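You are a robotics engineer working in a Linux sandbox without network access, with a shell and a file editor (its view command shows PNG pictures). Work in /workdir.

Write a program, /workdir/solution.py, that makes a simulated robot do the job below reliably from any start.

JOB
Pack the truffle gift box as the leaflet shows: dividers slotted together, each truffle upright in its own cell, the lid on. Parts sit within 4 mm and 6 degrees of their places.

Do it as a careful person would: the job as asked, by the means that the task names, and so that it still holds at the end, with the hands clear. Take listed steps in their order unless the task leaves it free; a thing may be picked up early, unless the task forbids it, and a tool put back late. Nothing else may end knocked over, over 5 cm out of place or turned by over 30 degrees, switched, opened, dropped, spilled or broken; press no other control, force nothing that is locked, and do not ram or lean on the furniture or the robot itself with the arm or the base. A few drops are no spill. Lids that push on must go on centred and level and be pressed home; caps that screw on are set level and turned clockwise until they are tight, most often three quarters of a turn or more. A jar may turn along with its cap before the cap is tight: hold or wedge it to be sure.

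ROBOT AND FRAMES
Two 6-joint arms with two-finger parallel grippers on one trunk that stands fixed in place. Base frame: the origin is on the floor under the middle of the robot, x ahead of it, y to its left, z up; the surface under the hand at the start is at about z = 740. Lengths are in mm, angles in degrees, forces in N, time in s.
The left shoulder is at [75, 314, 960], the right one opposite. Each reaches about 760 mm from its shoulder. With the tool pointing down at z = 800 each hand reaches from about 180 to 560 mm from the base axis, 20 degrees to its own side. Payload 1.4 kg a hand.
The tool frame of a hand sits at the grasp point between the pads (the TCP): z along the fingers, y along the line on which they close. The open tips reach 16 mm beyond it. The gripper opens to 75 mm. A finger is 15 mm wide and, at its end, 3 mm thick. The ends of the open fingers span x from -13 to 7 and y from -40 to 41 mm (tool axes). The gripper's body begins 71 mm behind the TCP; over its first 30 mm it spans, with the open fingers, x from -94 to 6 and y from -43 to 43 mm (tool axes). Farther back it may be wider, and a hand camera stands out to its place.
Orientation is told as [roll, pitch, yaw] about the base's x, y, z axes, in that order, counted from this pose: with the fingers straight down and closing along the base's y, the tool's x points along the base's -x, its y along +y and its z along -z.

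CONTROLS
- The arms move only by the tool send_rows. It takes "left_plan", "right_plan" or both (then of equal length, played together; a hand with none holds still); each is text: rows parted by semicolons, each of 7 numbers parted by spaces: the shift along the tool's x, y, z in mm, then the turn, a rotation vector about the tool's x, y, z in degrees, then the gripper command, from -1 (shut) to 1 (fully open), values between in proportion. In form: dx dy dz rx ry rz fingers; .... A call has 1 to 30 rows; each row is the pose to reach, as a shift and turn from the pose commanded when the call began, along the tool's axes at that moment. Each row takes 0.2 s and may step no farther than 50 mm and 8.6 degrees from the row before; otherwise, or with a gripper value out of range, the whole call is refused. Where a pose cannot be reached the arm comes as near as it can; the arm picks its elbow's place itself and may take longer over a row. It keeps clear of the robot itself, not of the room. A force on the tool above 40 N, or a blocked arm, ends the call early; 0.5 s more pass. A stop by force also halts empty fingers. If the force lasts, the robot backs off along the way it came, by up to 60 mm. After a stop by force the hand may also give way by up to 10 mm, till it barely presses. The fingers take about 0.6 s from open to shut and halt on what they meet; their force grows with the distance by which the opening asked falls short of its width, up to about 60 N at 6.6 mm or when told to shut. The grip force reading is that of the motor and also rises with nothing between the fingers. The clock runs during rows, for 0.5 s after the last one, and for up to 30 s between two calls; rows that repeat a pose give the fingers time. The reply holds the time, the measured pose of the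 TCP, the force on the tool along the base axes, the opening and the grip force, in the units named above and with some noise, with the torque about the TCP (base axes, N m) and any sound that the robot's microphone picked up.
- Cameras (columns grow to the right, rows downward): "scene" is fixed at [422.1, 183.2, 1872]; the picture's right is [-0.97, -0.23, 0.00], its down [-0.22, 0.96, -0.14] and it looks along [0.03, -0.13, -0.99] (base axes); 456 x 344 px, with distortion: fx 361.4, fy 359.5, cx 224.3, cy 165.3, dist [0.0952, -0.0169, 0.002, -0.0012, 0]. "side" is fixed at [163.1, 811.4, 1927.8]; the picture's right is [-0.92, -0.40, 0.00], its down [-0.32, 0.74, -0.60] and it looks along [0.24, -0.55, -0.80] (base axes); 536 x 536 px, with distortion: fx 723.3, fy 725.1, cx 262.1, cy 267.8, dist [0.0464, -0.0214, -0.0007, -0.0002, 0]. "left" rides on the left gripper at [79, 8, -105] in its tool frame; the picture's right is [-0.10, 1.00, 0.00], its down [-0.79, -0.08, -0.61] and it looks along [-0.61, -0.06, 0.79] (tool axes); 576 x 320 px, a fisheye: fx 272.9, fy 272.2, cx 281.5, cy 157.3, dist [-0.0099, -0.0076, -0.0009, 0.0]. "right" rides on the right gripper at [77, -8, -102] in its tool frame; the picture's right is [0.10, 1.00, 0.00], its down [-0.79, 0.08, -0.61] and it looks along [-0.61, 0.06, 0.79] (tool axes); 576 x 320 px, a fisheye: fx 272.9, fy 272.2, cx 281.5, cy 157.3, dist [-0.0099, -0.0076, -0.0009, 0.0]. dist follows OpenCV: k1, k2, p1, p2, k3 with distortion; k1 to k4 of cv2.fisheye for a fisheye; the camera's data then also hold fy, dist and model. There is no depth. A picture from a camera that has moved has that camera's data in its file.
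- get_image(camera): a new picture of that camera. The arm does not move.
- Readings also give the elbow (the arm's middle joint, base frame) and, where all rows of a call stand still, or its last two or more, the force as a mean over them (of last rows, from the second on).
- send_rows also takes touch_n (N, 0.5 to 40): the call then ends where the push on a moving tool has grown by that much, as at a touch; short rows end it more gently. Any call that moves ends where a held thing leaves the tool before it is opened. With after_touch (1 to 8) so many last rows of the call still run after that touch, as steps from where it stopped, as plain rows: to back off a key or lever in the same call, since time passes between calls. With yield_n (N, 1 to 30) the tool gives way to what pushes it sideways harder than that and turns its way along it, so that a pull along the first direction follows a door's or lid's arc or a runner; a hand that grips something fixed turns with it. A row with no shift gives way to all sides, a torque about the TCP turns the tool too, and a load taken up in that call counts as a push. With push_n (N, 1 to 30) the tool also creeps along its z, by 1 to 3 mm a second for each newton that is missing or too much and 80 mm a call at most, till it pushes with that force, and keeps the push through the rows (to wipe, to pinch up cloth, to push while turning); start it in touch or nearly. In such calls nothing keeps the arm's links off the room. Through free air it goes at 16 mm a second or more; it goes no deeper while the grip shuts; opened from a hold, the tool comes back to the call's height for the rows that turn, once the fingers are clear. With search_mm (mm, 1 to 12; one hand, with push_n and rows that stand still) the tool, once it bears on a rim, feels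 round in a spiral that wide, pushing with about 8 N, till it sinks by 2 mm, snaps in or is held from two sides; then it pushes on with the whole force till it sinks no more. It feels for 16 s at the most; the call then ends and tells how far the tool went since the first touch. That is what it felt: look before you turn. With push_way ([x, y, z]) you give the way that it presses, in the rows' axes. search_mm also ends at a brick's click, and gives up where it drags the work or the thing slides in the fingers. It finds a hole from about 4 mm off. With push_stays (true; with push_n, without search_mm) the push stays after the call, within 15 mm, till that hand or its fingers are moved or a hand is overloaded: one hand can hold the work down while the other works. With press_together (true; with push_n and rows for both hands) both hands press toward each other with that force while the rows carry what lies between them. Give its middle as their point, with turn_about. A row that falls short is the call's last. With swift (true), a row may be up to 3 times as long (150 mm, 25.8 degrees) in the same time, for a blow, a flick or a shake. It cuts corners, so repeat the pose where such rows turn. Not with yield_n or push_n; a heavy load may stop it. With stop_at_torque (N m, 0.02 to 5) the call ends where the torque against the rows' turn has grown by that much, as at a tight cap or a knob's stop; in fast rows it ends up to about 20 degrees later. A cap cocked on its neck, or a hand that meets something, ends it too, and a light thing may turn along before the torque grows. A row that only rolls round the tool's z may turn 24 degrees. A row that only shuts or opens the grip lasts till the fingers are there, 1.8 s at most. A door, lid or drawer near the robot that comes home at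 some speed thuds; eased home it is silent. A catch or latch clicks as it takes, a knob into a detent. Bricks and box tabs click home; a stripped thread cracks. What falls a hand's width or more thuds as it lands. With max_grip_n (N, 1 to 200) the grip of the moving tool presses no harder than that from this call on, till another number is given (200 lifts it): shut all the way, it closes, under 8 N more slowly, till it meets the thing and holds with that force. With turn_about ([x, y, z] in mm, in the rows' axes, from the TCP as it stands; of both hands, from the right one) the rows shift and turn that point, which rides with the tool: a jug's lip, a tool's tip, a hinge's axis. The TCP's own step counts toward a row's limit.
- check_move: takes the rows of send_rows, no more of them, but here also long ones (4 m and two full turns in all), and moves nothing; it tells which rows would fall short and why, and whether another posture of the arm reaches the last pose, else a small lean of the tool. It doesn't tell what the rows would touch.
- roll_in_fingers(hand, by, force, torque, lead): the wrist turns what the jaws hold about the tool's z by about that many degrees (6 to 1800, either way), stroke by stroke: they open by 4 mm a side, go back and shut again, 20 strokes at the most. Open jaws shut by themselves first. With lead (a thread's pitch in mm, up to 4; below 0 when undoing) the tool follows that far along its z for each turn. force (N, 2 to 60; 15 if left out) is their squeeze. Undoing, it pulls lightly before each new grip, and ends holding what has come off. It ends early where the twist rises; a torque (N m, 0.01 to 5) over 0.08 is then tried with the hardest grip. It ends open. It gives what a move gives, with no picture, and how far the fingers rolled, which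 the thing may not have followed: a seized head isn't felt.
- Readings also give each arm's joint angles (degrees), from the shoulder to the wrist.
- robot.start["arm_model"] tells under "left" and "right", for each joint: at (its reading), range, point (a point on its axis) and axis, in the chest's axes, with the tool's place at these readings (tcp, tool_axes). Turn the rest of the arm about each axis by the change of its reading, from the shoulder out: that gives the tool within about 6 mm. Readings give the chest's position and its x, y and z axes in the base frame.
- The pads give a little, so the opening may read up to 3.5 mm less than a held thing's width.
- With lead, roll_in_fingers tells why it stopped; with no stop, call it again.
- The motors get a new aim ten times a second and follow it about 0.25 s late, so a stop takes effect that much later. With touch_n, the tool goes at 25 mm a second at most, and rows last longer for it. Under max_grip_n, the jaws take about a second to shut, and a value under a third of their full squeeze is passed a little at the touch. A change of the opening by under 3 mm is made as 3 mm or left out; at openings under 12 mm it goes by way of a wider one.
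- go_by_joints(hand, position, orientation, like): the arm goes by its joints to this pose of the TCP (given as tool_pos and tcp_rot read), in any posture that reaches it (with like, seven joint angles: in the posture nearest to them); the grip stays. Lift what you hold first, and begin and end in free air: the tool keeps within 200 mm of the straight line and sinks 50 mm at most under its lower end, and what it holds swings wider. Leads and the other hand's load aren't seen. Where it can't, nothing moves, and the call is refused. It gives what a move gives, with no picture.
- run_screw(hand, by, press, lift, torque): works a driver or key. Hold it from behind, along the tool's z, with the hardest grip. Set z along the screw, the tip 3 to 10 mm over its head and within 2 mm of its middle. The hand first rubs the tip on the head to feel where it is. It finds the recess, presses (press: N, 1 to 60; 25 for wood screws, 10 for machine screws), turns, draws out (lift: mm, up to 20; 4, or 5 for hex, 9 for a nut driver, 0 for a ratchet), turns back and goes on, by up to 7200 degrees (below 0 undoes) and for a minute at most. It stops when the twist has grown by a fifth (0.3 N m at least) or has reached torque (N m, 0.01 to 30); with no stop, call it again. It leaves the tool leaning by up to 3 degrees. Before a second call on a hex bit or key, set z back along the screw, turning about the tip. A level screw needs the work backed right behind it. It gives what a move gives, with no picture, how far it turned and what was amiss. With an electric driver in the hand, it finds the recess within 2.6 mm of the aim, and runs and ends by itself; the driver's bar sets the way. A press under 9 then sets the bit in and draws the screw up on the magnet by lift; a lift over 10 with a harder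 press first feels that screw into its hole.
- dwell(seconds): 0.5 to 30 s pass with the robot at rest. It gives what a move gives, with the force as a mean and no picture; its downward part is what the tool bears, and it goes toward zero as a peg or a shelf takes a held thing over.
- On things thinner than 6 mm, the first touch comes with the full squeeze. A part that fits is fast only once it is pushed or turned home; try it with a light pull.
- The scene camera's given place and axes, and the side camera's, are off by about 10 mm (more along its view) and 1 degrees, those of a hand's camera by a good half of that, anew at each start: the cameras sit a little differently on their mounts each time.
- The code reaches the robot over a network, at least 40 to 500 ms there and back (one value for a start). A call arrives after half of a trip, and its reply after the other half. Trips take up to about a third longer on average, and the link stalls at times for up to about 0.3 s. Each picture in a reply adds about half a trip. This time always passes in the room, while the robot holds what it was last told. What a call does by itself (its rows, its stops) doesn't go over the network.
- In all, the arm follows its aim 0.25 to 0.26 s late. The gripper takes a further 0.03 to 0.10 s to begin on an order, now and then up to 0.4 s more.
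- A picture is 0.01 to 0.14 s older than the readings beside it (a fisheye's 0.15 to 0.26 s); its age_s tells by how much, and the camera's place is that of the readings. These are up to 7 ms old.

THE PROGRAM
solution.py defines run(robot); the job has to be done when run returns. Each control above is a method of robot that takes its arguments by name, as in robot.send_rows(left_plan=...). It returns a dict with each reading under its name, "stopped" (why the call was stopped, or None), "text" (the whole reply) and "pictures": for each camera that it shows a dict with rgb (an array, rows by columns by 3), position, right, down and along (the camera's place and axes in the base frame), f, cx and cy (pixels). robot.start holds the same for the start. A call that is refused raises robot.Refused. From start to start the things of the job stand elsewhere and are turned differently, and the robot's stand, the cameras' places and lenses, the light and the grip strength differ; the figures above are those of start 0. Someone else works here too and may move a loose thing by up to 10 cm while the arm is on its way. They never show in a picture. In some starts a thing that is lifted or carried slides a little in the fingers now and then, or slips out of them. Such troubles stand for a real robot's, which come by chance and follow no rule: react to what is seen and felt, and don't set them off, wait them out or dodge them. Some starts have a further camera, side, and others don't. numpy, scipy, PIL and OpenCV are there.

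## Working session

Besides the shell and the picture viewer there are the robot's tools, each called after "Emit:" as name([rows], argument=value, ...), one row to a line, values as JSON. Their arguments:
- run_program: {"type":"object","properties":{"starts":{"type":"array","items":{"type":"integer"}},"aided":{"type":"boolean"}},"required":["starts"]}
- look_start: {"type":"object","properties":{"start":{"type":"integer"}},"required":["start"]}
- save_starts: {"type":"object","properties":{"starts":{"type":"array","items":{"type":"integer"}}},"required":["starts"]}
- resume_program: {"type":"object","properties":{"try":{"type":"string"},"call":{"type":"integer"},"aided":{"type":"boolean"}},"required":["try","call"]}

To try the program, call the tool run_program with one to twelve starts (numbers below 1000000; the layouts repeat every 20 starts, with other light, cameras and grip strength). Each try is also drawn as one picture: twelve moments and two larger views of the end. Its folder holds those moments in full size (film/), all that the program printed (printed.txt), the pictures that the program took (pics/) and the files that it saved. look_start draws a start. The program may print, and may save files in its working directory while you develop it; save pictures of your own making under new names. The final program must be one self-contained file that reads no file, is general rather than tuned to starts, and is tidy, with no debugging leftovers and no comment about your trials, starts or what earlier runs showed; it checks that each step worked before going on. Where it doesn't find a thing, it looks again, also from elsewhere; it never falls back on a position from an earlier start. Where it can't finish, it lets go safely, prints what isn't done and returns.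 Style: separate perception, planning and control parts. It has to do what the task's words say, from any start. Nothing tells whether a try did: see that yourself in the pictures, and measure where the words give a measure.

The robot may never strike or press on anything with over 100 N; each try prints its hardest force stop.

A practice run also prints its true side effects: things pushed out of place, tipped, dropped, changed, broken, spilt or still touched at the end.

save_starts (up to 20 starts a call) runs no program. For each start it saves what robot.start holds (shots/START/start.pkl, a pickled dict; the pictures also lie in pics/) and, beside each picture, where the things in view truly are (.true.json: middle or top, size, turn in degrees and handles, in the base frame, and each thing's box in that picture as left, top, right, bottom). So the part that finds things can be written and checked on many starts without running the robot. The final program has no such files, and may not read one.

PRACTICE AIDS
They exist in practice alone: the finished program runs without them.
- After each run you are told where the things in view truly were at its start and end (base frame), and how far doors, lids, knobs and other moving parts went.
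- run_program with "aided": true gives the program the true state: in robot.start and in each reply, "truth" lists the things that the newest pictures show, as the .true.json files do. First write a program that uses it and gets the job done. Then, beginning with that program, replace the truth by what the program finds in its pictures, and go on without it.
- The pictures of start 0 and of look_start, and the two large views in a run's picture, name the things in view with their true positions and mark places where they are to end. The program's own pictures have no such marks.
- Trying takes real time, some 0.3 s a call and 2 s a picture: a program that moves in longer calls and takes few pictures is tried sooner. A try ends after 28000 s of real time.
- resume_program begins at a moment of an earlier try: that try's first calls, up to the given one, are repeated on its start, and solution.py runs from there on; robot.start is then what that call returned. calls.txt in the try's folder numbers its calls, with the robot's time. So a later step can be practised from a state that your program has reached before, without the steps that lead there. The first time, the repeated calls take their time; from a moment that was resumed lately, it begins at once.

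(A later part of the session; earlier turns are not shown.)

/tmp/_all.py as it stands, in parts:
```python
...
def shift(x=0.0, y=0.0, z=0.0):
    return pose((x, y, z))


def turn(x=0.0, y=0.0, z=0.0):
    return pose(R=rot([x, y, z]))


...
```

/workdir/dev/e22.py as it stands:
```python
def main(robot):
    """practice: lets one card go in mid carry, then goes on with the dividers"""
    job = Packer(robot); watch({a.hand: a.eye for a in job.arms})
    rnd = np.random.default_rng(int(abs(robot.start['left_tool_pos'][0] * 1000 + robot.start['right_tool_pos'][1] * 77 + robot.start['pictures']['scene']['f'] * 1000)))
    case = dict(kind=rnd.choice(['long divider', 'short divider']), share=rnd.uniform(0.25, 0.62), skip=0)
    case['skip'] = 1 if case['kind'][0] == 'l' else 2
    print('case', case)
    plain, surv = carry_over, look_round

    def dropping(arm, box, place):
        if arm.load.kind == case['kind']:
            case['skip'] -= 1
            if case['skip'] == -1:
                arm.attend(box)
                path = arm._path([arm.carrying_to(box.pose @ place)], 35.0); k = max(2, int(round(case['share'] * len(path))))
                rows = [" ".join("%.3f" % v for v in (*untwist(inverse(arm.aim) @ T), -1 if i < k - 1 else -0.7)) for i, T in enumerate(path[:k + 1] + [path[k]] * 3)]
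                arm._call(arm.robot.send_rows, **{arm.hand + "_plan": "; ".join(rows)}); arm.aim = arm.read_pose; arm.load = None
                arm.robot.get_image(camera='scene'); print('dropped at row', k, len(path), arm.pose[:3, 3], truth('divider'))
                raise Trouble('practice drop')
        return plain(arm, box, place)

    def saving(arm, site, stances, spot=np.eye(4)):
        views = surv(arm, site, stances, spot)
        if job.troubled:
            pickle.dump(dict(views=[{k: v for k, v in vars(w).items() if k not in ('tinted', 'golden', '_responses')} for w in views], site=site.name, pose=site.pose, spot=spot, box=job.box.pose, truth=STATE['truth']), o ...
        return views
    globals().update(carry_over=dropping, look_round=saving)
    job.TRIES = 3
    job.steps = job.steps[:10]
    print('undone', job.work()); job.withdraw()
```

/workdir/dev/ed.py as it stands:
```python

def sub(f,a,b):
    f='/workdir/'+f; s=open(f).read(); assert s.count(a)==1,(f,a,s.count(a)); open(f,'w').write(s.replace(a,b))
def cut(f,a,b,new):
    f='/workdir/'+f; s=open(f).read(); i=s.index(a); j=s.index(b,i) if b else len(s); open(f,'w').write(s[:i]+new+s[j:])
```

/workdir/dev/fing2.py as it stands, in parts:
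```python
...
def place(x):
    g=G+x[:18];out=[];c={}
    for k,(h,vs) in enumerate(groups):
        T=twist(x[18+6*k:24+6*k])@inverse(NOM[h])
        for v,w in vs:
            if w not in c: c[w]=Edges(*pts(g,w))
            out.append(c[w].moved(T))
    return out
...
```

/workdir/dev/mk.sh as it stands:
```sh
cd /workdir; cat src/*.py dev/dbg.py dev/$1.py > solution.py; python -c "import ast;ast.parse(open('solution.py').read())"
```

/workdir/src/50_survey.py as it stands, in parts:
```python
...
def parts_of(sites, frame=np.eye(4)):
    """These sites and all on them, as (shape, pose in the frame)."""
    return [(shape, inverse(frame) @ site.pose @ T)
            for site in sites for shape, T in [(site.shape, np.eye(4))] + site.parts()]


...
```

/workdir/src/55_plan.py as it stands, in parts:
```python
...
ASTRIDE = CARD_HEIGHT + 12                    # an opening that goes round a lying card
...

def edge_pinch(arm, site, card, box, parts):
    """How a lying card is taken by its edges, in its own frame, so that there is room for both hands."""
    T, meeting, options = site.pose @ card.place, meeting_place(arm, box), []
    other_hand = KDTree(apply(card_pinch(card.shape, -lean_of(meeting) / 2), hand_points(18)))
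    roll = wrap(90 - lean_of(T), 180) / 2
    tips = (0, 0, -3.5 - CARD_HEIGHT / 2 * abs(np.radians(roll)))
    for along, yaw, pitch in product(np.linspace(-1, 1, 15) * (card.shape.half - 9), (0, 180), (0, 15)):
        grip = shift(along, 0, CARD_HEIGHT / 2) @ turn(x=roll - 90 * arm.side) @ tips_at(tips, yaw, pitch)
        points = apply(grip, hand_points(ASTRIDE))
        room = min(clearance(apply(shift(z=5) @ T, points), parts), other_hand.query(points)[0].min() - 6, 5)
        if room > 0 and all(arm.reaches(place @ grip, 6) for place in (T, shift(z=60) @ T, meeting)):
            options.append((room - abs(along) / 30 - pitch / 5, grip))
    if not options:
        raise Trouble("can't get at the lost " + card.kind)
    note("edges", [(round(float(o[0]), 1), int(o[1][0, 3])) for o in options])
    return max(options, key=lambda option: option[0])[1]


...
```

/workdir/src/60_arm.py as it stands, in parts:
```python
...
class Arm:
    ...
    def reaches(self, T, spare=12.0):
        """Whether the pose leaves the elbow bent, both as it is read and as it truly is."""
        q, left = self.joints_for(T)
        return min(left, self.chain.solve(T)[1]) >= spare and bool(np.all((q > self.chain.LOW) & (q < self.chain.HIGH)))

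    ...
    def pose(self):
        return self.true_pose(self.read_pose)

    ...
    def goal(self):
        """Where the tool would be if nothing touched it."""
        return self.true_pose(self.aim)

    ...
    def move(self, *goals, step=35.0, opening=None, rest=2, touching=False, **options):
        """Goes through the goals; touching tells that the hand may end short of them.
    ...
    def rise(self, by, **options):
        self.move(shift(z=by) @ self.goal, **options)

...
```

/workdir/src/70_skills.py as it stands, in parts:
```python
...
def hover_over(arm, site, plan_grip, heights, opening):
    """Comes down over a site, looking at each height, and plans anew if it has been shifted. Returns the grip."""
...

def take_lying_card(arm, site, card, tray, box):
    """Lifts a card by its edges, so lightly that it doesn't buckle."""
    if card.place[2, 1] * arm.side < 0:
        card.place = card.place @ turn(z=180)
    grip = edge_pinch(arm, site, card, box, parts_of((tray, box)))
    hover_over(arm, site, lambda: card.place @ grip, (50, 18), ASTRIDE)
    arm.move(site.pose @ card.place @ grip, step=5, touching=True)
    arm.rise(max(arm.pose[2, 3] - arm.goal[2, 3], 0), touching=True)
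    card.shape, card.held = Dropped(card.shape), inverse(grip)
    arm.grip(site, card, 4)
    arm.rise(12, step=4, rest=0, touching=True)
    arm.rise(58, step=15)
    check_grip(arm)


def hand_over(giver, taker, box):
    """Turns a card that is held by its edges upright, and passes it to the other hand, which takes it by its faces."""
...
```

Emit:
resume_program(try="082_start82167", call=138, aided=true)

```text
start 82167: the program ran to its end; ended at 423 s after 110 calls; force stops 0; side effects: none; picture: runs/086_start82167/film.png
truly, at the start (base frame, mm): gift box middle [568.0, -18.0, 759.0], turned -79.0 degrees; long divider middle [658.0, 350.0, 759.0], turned -90.0 degrees; long divider middle [698.0, 350.0, 759.0], turned -90.0 degrees; short divider middle [448.0, -275.0, 759.0], turned -90.0 degrees; short divider middle [483.0, -275.0, 759.0], turned -90.0 degrees; short divider middle [518.0, -275.0, 759.0], turned -90.0 degrees; carob truffle middle [468.0, 437.0, 763.0], turned -90.0 degrees; carob truffle middle [468.0, 379.0, 763.0], turned -90.0 degrees; carob truffle middle [468.0, 321.0, 763.0], turned -90.0 degrees; carob truffle middle [468.0, 263.0, 763.0], turned -90.0 degrees; coconut truffle middle [528.0, 437.0, 763.0], turned -90.0 degrees; coconut truffle middle [528.0, 379.0, 763.0], turned -90.0 degrees; coconut truffle middle [528.0, 321.0, 763.0], turned -90.0 degrees; coconut truffle middle [528.0, 263.0, 763.0], turned -90.0 degrees; raspberry truffle middle [588.0, 437.0, 763.0], turned -90.0 degrees; raspberry truffle middle [588.0, 379.0, 763.0], turned -90.0 degrees
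truly, at the end (base frame, mm): gift box middle [410.0, 12.0, 759.0], turned -87.0 degrees; long divider middle [431.0, 13.0, 756.0], turned -87.0 degrees; long divider middle [388.0, 10.0, 756.0], turned 93.0 degrees; short divider middle [448.0, -275.0, 759.0], turned -90.0 degrees; short divider middle [483.0, -275.0, 759.0], turned -90.0 degrees; short divider middle [518.0, -275.0, 759.0], turned -90.0 degrees; carob truffle middle [343.0, 436.0, 763.0], turned -92.0 degrees; carob truffle middle [341.0, 378.0, 763.0], turned -92.0 degrees; carob truffle middle [339.0, 320.0, 763.0], turned -91.0 degrees; carob truffle middle [338.0, 262.0, 763.0], turned -91.0 degrees; coconut truffle middle [402.0, 434.0, 763.0], turned -92.0 degrees; coconut truffle middle [401.0, 376.0, 763.0], turned -92.0 degrees; coconut truffle middle [399.0, 318.0, 763.0], turned -91.0 degrees; coconut truffle middle [398.0, 260.0, 763.0], turned -91.0 degrees; raspberry truffle middle [462.0, 433.0, 763.0], turned -92.0 degrees; raspberry truffle middle [461.0, 375.0, 763.0], turned -92.0 degrees
resumed /workdir/runs/083_start82167/cp_22.pkl
Trouble (place a long divider): the long divider isn't in the fingers
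```

```bash
cd /workdir && grep -v "dropped\| bar \|notches" runs/086_start82167/notes.txt | sed -n '19,75p' | cut -c1-190
```

```text
 116   25 locate left left tray 0.99 [-0.48 -2.69 -0.07 -1.54 -0.    0.24]
 117   27 move left [561.44 273.4  845.29] [ 1.29  1.01  2.24 -0.36 -0.61 -0.1 ] [-7.   0.1 -0.5] 0.00 75.00 None
 118   28 locate left left tray 0.99 [ 0.01  0.52 -0.19  0.16  0.23 -0.1 ]
 118   30 sought [549.76 313.38 749.21] 87.74 -85.85 [(547, 314, 749, -91, 90)]
 118   31 edges [(-0.7, -74), (-5.2, -78), (-5.2, -69), (-4.8, -67), (-0.3, -63), (-4.8, -59), (0.1, -52), (-4.4, -48), (0.8, 21), (1.3, 31), (-3.3, 27), (-3.2, 35), (1.0, 42), (-3.6, 38), (
 119   35 move left [547.61 282.18 809.27] [-1.33  0.45 -2.17  0.27  0.4   0.52] [ 6.9 -1.  -1. ] 0.00 33.40 None
 120   36 locate left left tray 0.97 [ 0.08 -0.11  0.04 -0.45 -0.28  0.71]
 121   37 move left [550.42 280.88 782.46] [ 1.36 -0.79  2.99 -0.06 -0.19  0.47] [-0.1 -0.5  1.1] 0.00 33.40 None
 122   38 locate left left tray 0.95 [-0.06 -0.47  0.01  0.47 -0.02 -0.01]
 123   40 move left [549.01 283.29 771.29] [ 0.02  2.05  9.85  0.72 -0.23  0.25] [-2.9 -0.8 13.2] 0.10 33.20 None
 124   42 move left [549.51 283.09 773.49] [ 0.52  1.85  2.23  0.72 -0.23  0.15] [ 4.9 -1.3  4.1] 0.10 33.40 None
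 125   44 move left [549.12 281.79 772.12] [ 0.12  0.55  0.83  0.12 -0.21 -0.25] [-4.5  0.1 -0.2] 41.10 0.00 None
 126   45 move left [549.11 281.39 780.21] [ 0.12  0.15 -3.07  0.14  0.19 -0.24] [ 0.5  0.1 -2.9] 41.20 0.00 None
 127   46 move left [550.41 281.49 837.61] [ 1.42  0.25 -3.67  0.14  0.19 -0.24] [ 0.8 -0.4 -2.2] 40.80 0.00 None
 127   46 TROUBLE place a long divider the long divider isn't in the fingers
 128   47 move left [550.31 281.59 839.11] [ 0.61  0.23 -0.34  0.07  0.1  -0.12] [-1.3  0.5 -1.4] 0.00 16.00 None
 129   48 move left [279.63 311.21 870.09] [-0.38  1.19  0.09 -0.11  0.12 -0.39] [-1.7 -0.7 -0.1] 0.20 16.00 None
 130   50 move left [348.78  61.48 851.09] [-0.    1.08  1.1   0.09  0.13  0.69] [-2.2  2.1 -0.5] 0.00 75.00 None
 131   51 locate left box 0.82 [-0.39  0.45  0.08  2.61 -0.1   0.28]
 132   52 move left [424.85  55.94 840.87] [ 0.8  -1.21  0.87  0.04 -0.58 -0.11] [-4.1  2.5 -0.6] 0.00 75.00 None
 133   53 locate left box 0.87 [-1.88  0.73  0.02 -0.09  0.11 -0.33]
 134   55 move left [366.49  -9.43 839.32] [-0.94  1.02 -0.68 -0.06  0.46 -0.78] [ 4.  -3.7 -0.5] 0.00 75.00 None
 135   56 locate left box 0.83 [ 2.49 -1.17 -0.18 -2.32  0.04  0.09]
 135   56 fit long divider 0.07 [-0.   -0.52 -0.24  0.17]
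 136   58 move left [404.62 364.66 871.9 ] [-0.62 -0.55  1.88  0.16 -0.53  0.55] [-3.1 -0.6 -0.4] 0.00 75.00 None
 137   59 locate left left tray 0.93 [-0.25  0.32  0.25  1.49  0.05 -0.57]
 138   60 move left [374.53 312.02 869.39] [-1.5   0.23 -0.6  -0.4   0.59 -0.65] [4.1 0.7 0.4] 0.10 75.00 None
 139   62 locate left left tray 0.94 [ 0.58 -0.66 -0.13 -0.27  0.06 -0.18]
 140   63 move left [416.34 267.19 870.79] [-0.67  1.6   0.78 -0.1  -0.16 -0.03] [-4.4  0.5 -1. ] 0.00 75.00 None
 141   64 locate left left tray 0.95 [ 0.84 -0.08  0.04 -0.16  0.25 -0.26]
 142   67 move left [560.11 351.78 843.93] [ 0.72 -0.06  0.93  0.48 -0.48  0.7 ] [ 0.5 -0.8  0. ] 0.00 75.00 None
 143   69 locate left left tray 0.94 [-0.55  3.74  0.09 -0.06 -0.26  0.19]
 144   70 move left [518.69 314.31 841.78] [-1.33 -0.22 -1.22 -0.24  0.33 -0.4 ] [ 6.1  1.  -0.5] 0.10 75.00 None
 145   71 locate left left tray 1.00 [-0.8  -2.68 -0.11 -0.92  0.01  0.23]
 146   72 move left [561.54 274.1  844.71] [ 1.47  1.12  1.7  -0.09 -0.07 -0.08] [-9.3  0.7 -0.4] 0.10 75.00 None
 147   73 locate left left tray 0.97 [ 0.7  -0.08 -0.16 -0.29  0.21 -0.06]
 147   75 sought [550.27 312.48 749.42] 88.10 -86.27 [(547, 314, 749, -91, 90)]
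 147   77 edges [(0.6, -74), (-3.8, -78), (0.6, -74), (-3.9, -69), (-3.6, -67), (0.9, -63), (-3.7, -59), (1.1, -52), (-3.4, -48), (0.9, 21), (1.1, 31), (-3.3, 27), (-3.4, 35), (0.7, 42), (-3
 148   80 move left [551.04 364.94 810.29] [-1.37 -0.25 -1.71  0.2   0.   -0.15] [2.2 0.1 0.1] 0.00 35.10 None
 149   81 locate left left tray 0.96 [-2.73  1.07  0.3   1.74  0.29 -0.24]
 150   82 move left [550.45 366.45 782.02] [ 0.82 -0.42  2.03  0.2  -0.02 -0.25] [-0.1 -0.6  2. ] 0.10 34.90 None
 151   83 locate left left tray 0.95 [ 0.35  1.2   0.01 -0.55 -0.03  0.07]
 152   84 move left [550.25 367.57 765.49] [ 0.23 -0.52  3.47 -0.23 -0.04  0.03] [4.3 1.5 6. ] 0.10 34.90 None
 153   86 move left [550.15 368.08 766.29] [ 0.13 -0.02  0.79 -0.23 -0.04  0.13] [2.8 0.5 1.5] 0.00 34.90 None
 154   89 move left [551.35 368.57 766.69] [ 1.33  0.48  1.19  0.06 -0.25  0.03] [-5.4 -1.2  0.6] 6.50 21.40 None
 155   91 move left [549.35 368.17 775.47] [-0.67  0.08 -2.01  0.07  0.05  0.04] [ 8.   1.5 -1.4] 6.30 21.40 None
 156   93 move left [549.85 368.07 832.67] [-0.17 -0.02 -2.81 -0.02  0.26  0.14] [ 1.3  0.  -2.7] 6.60 21.40 None
 157  100 move left [352.12  77.32 835.42] [ 0.15 -0.44  0.29  0.15  0.13  0.82] [ 1.2 -1.9 -1. ] 6.60 21.40 None
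 158  105 move left [ 366.26 -143.58  840.52] [ 1.16  0.63  0.67 -0.14  0.58  0.23] [-1.7  2.5  1.7] 6.50 21.40 None
 159  107 move right [395.56 -80.34 933.53] [ 0.07  2.06  0.08  0.38 -0.07  0.18] [-4.6 -2.3 -1.3] 0.10 75.00 None
 160  108 locate right air 0.00 [0. 0. 0. 0. 0. 0.]
 161  109 move right [ 377.08 -138.02  932.58] [-1.13 -1.75 -0.88 -0.64  0.39 -0.54] [3.3 2.3 1.2] 0.10 75.00 None
 162  110 locate right air 0.00 [0. 0. 0. 0. 0. 0.]
 163  112 move right [ 432.72 -154.21  933.72] [ 0.63 -0.67  0.26 -0.01 -0.21 -0.4 ] [-2.2 -0.2 -1.3] 0.00 75.00 None
 164  113 locate right air 0.00 [0. 0. 0. 0. 0. 0.]
 164  115 meet [ 413.79 -117.97  835.46] (array([ 417.62, -120.98,  828.29]), np.float64(37.24338089031567), 21.499546144947885) [(418, -119, 830, 38, 24)]
 165  117 move right [ 402.82 -139.8   893.52] [ 1.28 -0.91  2.4   0.09 -0.45  0.6 ] [-4.2 -1.4  0. ] 0.00 18.50 None
```

```bash
cd /workdir && for f in runs/05[789]*/notes.txt; do grep -A9 " edges " $f | grep " move " | awk -v f=$f 'NR==3||NR==5||NR==7{ s=$0; sub(/^.*move [a-z]* \[[^]]*\] /,"",s); printf "%s | ", s} END{if(NR)print ""}' | sed 's/None//g; s/  */ /g' | cut -c1-230; done
```

```text
[-1.43 0.48 0.88 0.14 0.14 0.21] [-1.3 0.1 3.7] 33.00 | [-3.43 -0.52 0.29 -0.1 0.62 0.04] [-3.6 1.3 3.3] 22.00 | [-2.13 -1.42 -4.91 -0.27 0.21 0.02] [ 0.6 0.5 -1.5] 22.00 | 
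[-0.53 0.32 2.21 0.1 -0.07 0.26] [ 0.4 -0.5 3.9] 35.00 | [-0.73 0.12 0.41 -0.19 0.14 0.27] [-0.1 0.6 0.5] 21.80 | [-0.03 0.12 -2.19 -0.09 0.33 0.29] [ 0.1 0.4 -2.3] 21.80 | 
[-0.22 0.46 1.58 0.36 0.23 0.12] [-3.6 -0.9 2.9] 33.90 | [ 0.68 -0.64 0.34 0.15 -0.17 -0.26] [1.4 0.2 1.4] 21.80 | [-0.52 -0.94 -2.16 0.06 0.14 -0.18] [ 0.3 1.4 -2.3] 21.80 | 
[-0.49 -0.48 3.74 0.06 -0.05 -0.06] [2.7 1.4 5.2] 33.50 | [ 0.41 -0.28 0.7 0.21 0.07 -0.03] [0.9 0.1 0.6] 21.60 | [-0.29 -0.58 -2.1 0.15 0.15 0.07] [ 4.5 1.5 -1. ] 21.60 | 
[ 0.52 0.86 0.59 -0.04 0.14 0.1 ] [ 0.1 -0.4 2.6] 33.40 | [ 0.62 -0.14 -0.28 -0.04 0.14 0. ] [-0.4 0.1 -0.1] 21.70 | [ 0.12 -0.34 -3.48 -0.09 0.27 -0.01] [ 1. 0.2 -2.1] 21.70 | 
[0.15 0.12 1.88 0.22 0.31 0.23] [ 0.2 -0.9 2.2] 33.30 | [ 1.55 -0.38 0.37 0.02 -0.15 0.16] [3.7 0.6 1.8] 21.60 | [ 1.65 -2.18 -3.33 -0.15 -0.03 0.16] [ 0.2 -0.3 -2. ] 21.60 | 
[-0.01 -0.63 0.6 0. 0.11 0.07] [-0.6 0.3 1.9] 34.60 | [-0.71 -1.13 -0.89 -0.18 -0.02 0.2 ] [-2.6 -0.7 -0.8] 21.70 | [-0.61 -0.83 -3.29 -0.22 0.11 0.19] [ 0. 0.1 -2.1] 21.70 | 
[-1.73 -4.27 18.72 -0.96 0.15 0.08] [ 2.5 1.6 27.5] 33.50 | [-0.93 -2.57 -0.05 -0.42 0.18 0.16] [-4.2 -2.7 0.5] 0.00 | [ 1.07 -0.07 -3.05 -0.17 -0.01 0.37] [-1.8 -1.1 -1.8] 0.00 | 
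[-0.05 0.4 1.96 0.28 0.12 0.19] [0. 0.7 5.2] 33.70 | [-0.75 0.7 0.07 -0.02 0.22 0.19] [-0.5 0.4 1.9] 21.80 | [-0.25 0.9 -3.73 0.08 0.32 0.2 ] [-0.4 -0.9 -2.1] 21.80 | 
[ 0.57 -0.39 1.5 0.2 0.22 0.21] [-0.8 -0.3 0.9] 33.80 | [ 0.67 -0.69 0.08 -0.01 0.15 0.23] [-2.2 -0.2 0.1] 21.80 | [ 0.27 -0.79 -2.42 -0.01 0.15 0.33] [ 0.9 -0.6 -1.1] 21.80 | 
[ 0.28 -0.07 0.5 0.31 0.06 0.06] [-0.1 0.6 1.3] 34.00 | [-0.62 -0.67 -2.35 0.01 0.26 -0.05] [-0.6 -0.2 0. ] 21.80 | [ 0.68 -0.27 -3.15 0.01 0.16 -0.05] [ 1.5 -0.6 -0.9] 21.80 | 
[ 0.04 0.7 0.35 -0.19 0.13 0.1 ] [-2.9 -1.2 1.2] 33.10 | [ 0.84 0.4 0.19 -0.13 0.32 -0.02] [2.7 0.6 1.7] 21.80 | [ 0.74 0.7 -2.21 -0. 0.07 0.1 ] [ 0.2 0.5 -1.9] 21.80 | 
[-0.64 -0.25 0.76 0.06 -0.1 0.01] [0.5 0.2 1.7] 35.20 | [ 0.46 0.45 0.3 -0.03 -0.2 0.2 ] [ 1.2 -1.2 0.7] 21.70 | [ 0.26 0.25 -1.9 -0.04 -0.1 0.11] [-0.8 -0.1 -1.5] 21.70 | 
[-1.31 -0.21 1.82 -0.02 0.2 0.3 ] [-4.7 -4.1 3.6] 35.10 | [-1.11 0.39 -0. -0.16 0.35 0.1 ] [-6.1 -3.3 2.5] 21.60 | [-0.01 0.49 -2.4 -0.02 0.2 0.2 ] [ 8.2 4.1 -0.5] 21.60 | 
```

```bash
cd /workdir && python - <<'E'
exec(open('/workdir/dev/ed.py').read())
sub('src/55_plan.py','''def edge_pinch(arm, site, card, box, parts):
    """How a lying card is taken by its edges, in its own frame, so that there is room for both hands."""
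''','''def edge_pinch(arm, site, card, box, parts, blocked):
    """How a lying card is taken by its edges, in its own frame: with room for both hands, and off the blocked grips."""
''')
sub('src/55_plan.py','''        if room > 0 and all(arm.reaches(place @ grip, 6) for place in (T, shift(z=60) @ T, meeting)):
''','''        free = room > 0 and all(abs(grip[0, 3] - other[0, 3]) > 16 for other in blocked)
        if free and all(arm.reaches(place @ grip, 6) for place in (T, shift(z=60) @ T, meeting)):
''')
cut('src/70_skills.py','def take_lying_card','    card.shape, card.held = Dropped','''def take_lying_card(arm, site, card, tray, box):
    """Lifts a card by its edges, so lightly that it doesn't buckle. If the fingers don't get down, they try elsewhere."""
    if card.place[2, 1] * arm.side < 0:
        card.place = card.place @ turn(z=180)
    blocked = []
    while True:
        grip = edge_pinch(arm, site, card, box, parts_of((tray, box)), blocked)
        hover_over(arm, site, lambda: card.place @ grip, (50, 18), ASTRIDE)
        arm.move(site.pose @ card.place @ grip, step=5, touching=True)
        short = max(arm.pose[2, 3] - arm.goal[2, 3], 0)
        if short < 6:
            break
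        blocked.append(grip)
        arm.rise(50)
    arm.rise(short, touching=True)
''')
E
sh dev/mk.sh e31
```

```text
(no output)
```

Emit:
resume_program(try="082_start82167", call=138, aided=true)

```text
start 82167: the program ran to its end; ended at 385 s after 88 calls; force stops 0; side effects: none; picture: runs/087_start82167/film.png
truly, at the start (base frame, mm): gift box middle [568.0, -18.0, 759.0], turned -79.0 degrees; long divider middle [658.0, 350.0, 759.0], turned -90.0 degrees; long divider middle [698.0, 350.0, 759.0], turned -90.0 degrees; short divider middle [448.0, -275.0, 759.0], turned -90.0 degrees; short divider middle [483.0, -275.0, 759.0], turned -90.0 degrees; short divider middle [518.0, -275.0, 759.0], turned -90.0 degrees; carob truffle middle [468.0, 437.0, 763.0], turned -90.0 degrees; carob truffle middle [468.0, 379.0, 763.0], turned -90.0 degrees; carob truffle middle [468.0, 321.0, 763.0], turned -90.0 degrees; carob truffle middle [468.0, 263.0, 763.0], turned -90.0 degrees; coconut truffle middle [528.0, 437.0, 763.0], turned -90.0 degrees; coconut truffle middle [528.0, 379.0, 763.0], turned -90.0 degrees; coconut truffle middle [528.0, 321.0, 763.0], turned -90.0 degrees; coconut truffle middle [528.0, 263.0, 763.0], turned -90.0 degrees; raspberry truffle middle [588.0, 437.0, 763.0], turned -90.0 degrees; raspberry truffle middle [588.0, 379.0, 763.0], turned -90.0 degrees
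truly, at the end (base frame, mm): gift box middle [410.0, 12.0, 759.0], turned -87.0 degrees; long divider middle [431.0, 13.0, 756.0], turned -87.0 degrees; long divider middle [389.0, 11.0, 756.0], turned 93.0 degrees; short divider middle [448.0, -275.0, 759.0], turned -90.0 degrees; short divider middle [483.0, -275.0, 759.0], turned -90.0 degrees; short divider middle [518.0, -275.0, 759.0], turned -90.0 degrees; carob truffle middle [343.0, 436.0, 763.0], turned -92.0 degrees; carob truffle middle [341.0, 378.0, 763.0], turned -92.0 degrees; carob truffle middle [339.0, 320.0, 763.0], turned -91.0 degrees; carob truffle middle [338.0, 262.0, 763.0], turned -91.0 degrees; coconut truffle middle [402.0, 434.0, 763.0], turned -92.0 degrees; coconut truffle middle [401.0, 376.0, 763.0], turned -92.0 degrees; coconut truffle middle [399.0, 318.0, 763.0], turned -91.0 degrees; coconut truffle middle [398.0, 260.0, 763.0], turned -91.0 degrees; raspberry truffle middle [462.0, 433.0, 763.0], turned -92.0 degrees; raspberry truffle middle [461.0, 375.0, 763.0], turned -92.0 degrees
resumed /workdir/runs/083_start82167/cp_22.pkl
```

```bash
cd /workdir && sed -e 's/rnd.uniform(0.25, 0.62), skip=0/rnd.uniform(0.0, 0.5), skip=0/' -e "s/case\['skip'\] = 1 if case\['kind'\]\[0\] == 'l' else 2/case['skip'] = int(rnd.integers(2))/" -e 's/k = max(2, int/k = max(1, int/' -e 's/job.TRIES = 3/job.TRIES = 5/' dev/e22.py > dev/e32.py; python - <<'E'
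s=open('/workdir/dev/e32.py').read()
s=s.replace("job.steps = job.steps[:10]","job.steps = job.steps[:7 if case['kind'][0] == 'l' else 9]")
open('/workdir/dev/e32.py','w').write(s)
E
sh dev/mk.sh e32; grep -n "skip\|share\|steps" dev/e32.py | cut -c1-150
```

```text
7:    case = dict(kind=rnd.choice(['long divider', 'short divider']), share=rnd.uniform(0.0, 0.5), skip=0)
8:    case['skip'] = int(rnd.integers(2))
14:            case['skip'] -= 1
15:            if case['skip'] == -1:
17:                path = arm._path([arm.carrying_to(box.pose @ place)], 35.0); k = max(1, int(round(case['share'] * len(path))))
31:    job.steps = job.steps[:7 if case['kind'][0] == 'l' else 9]
```

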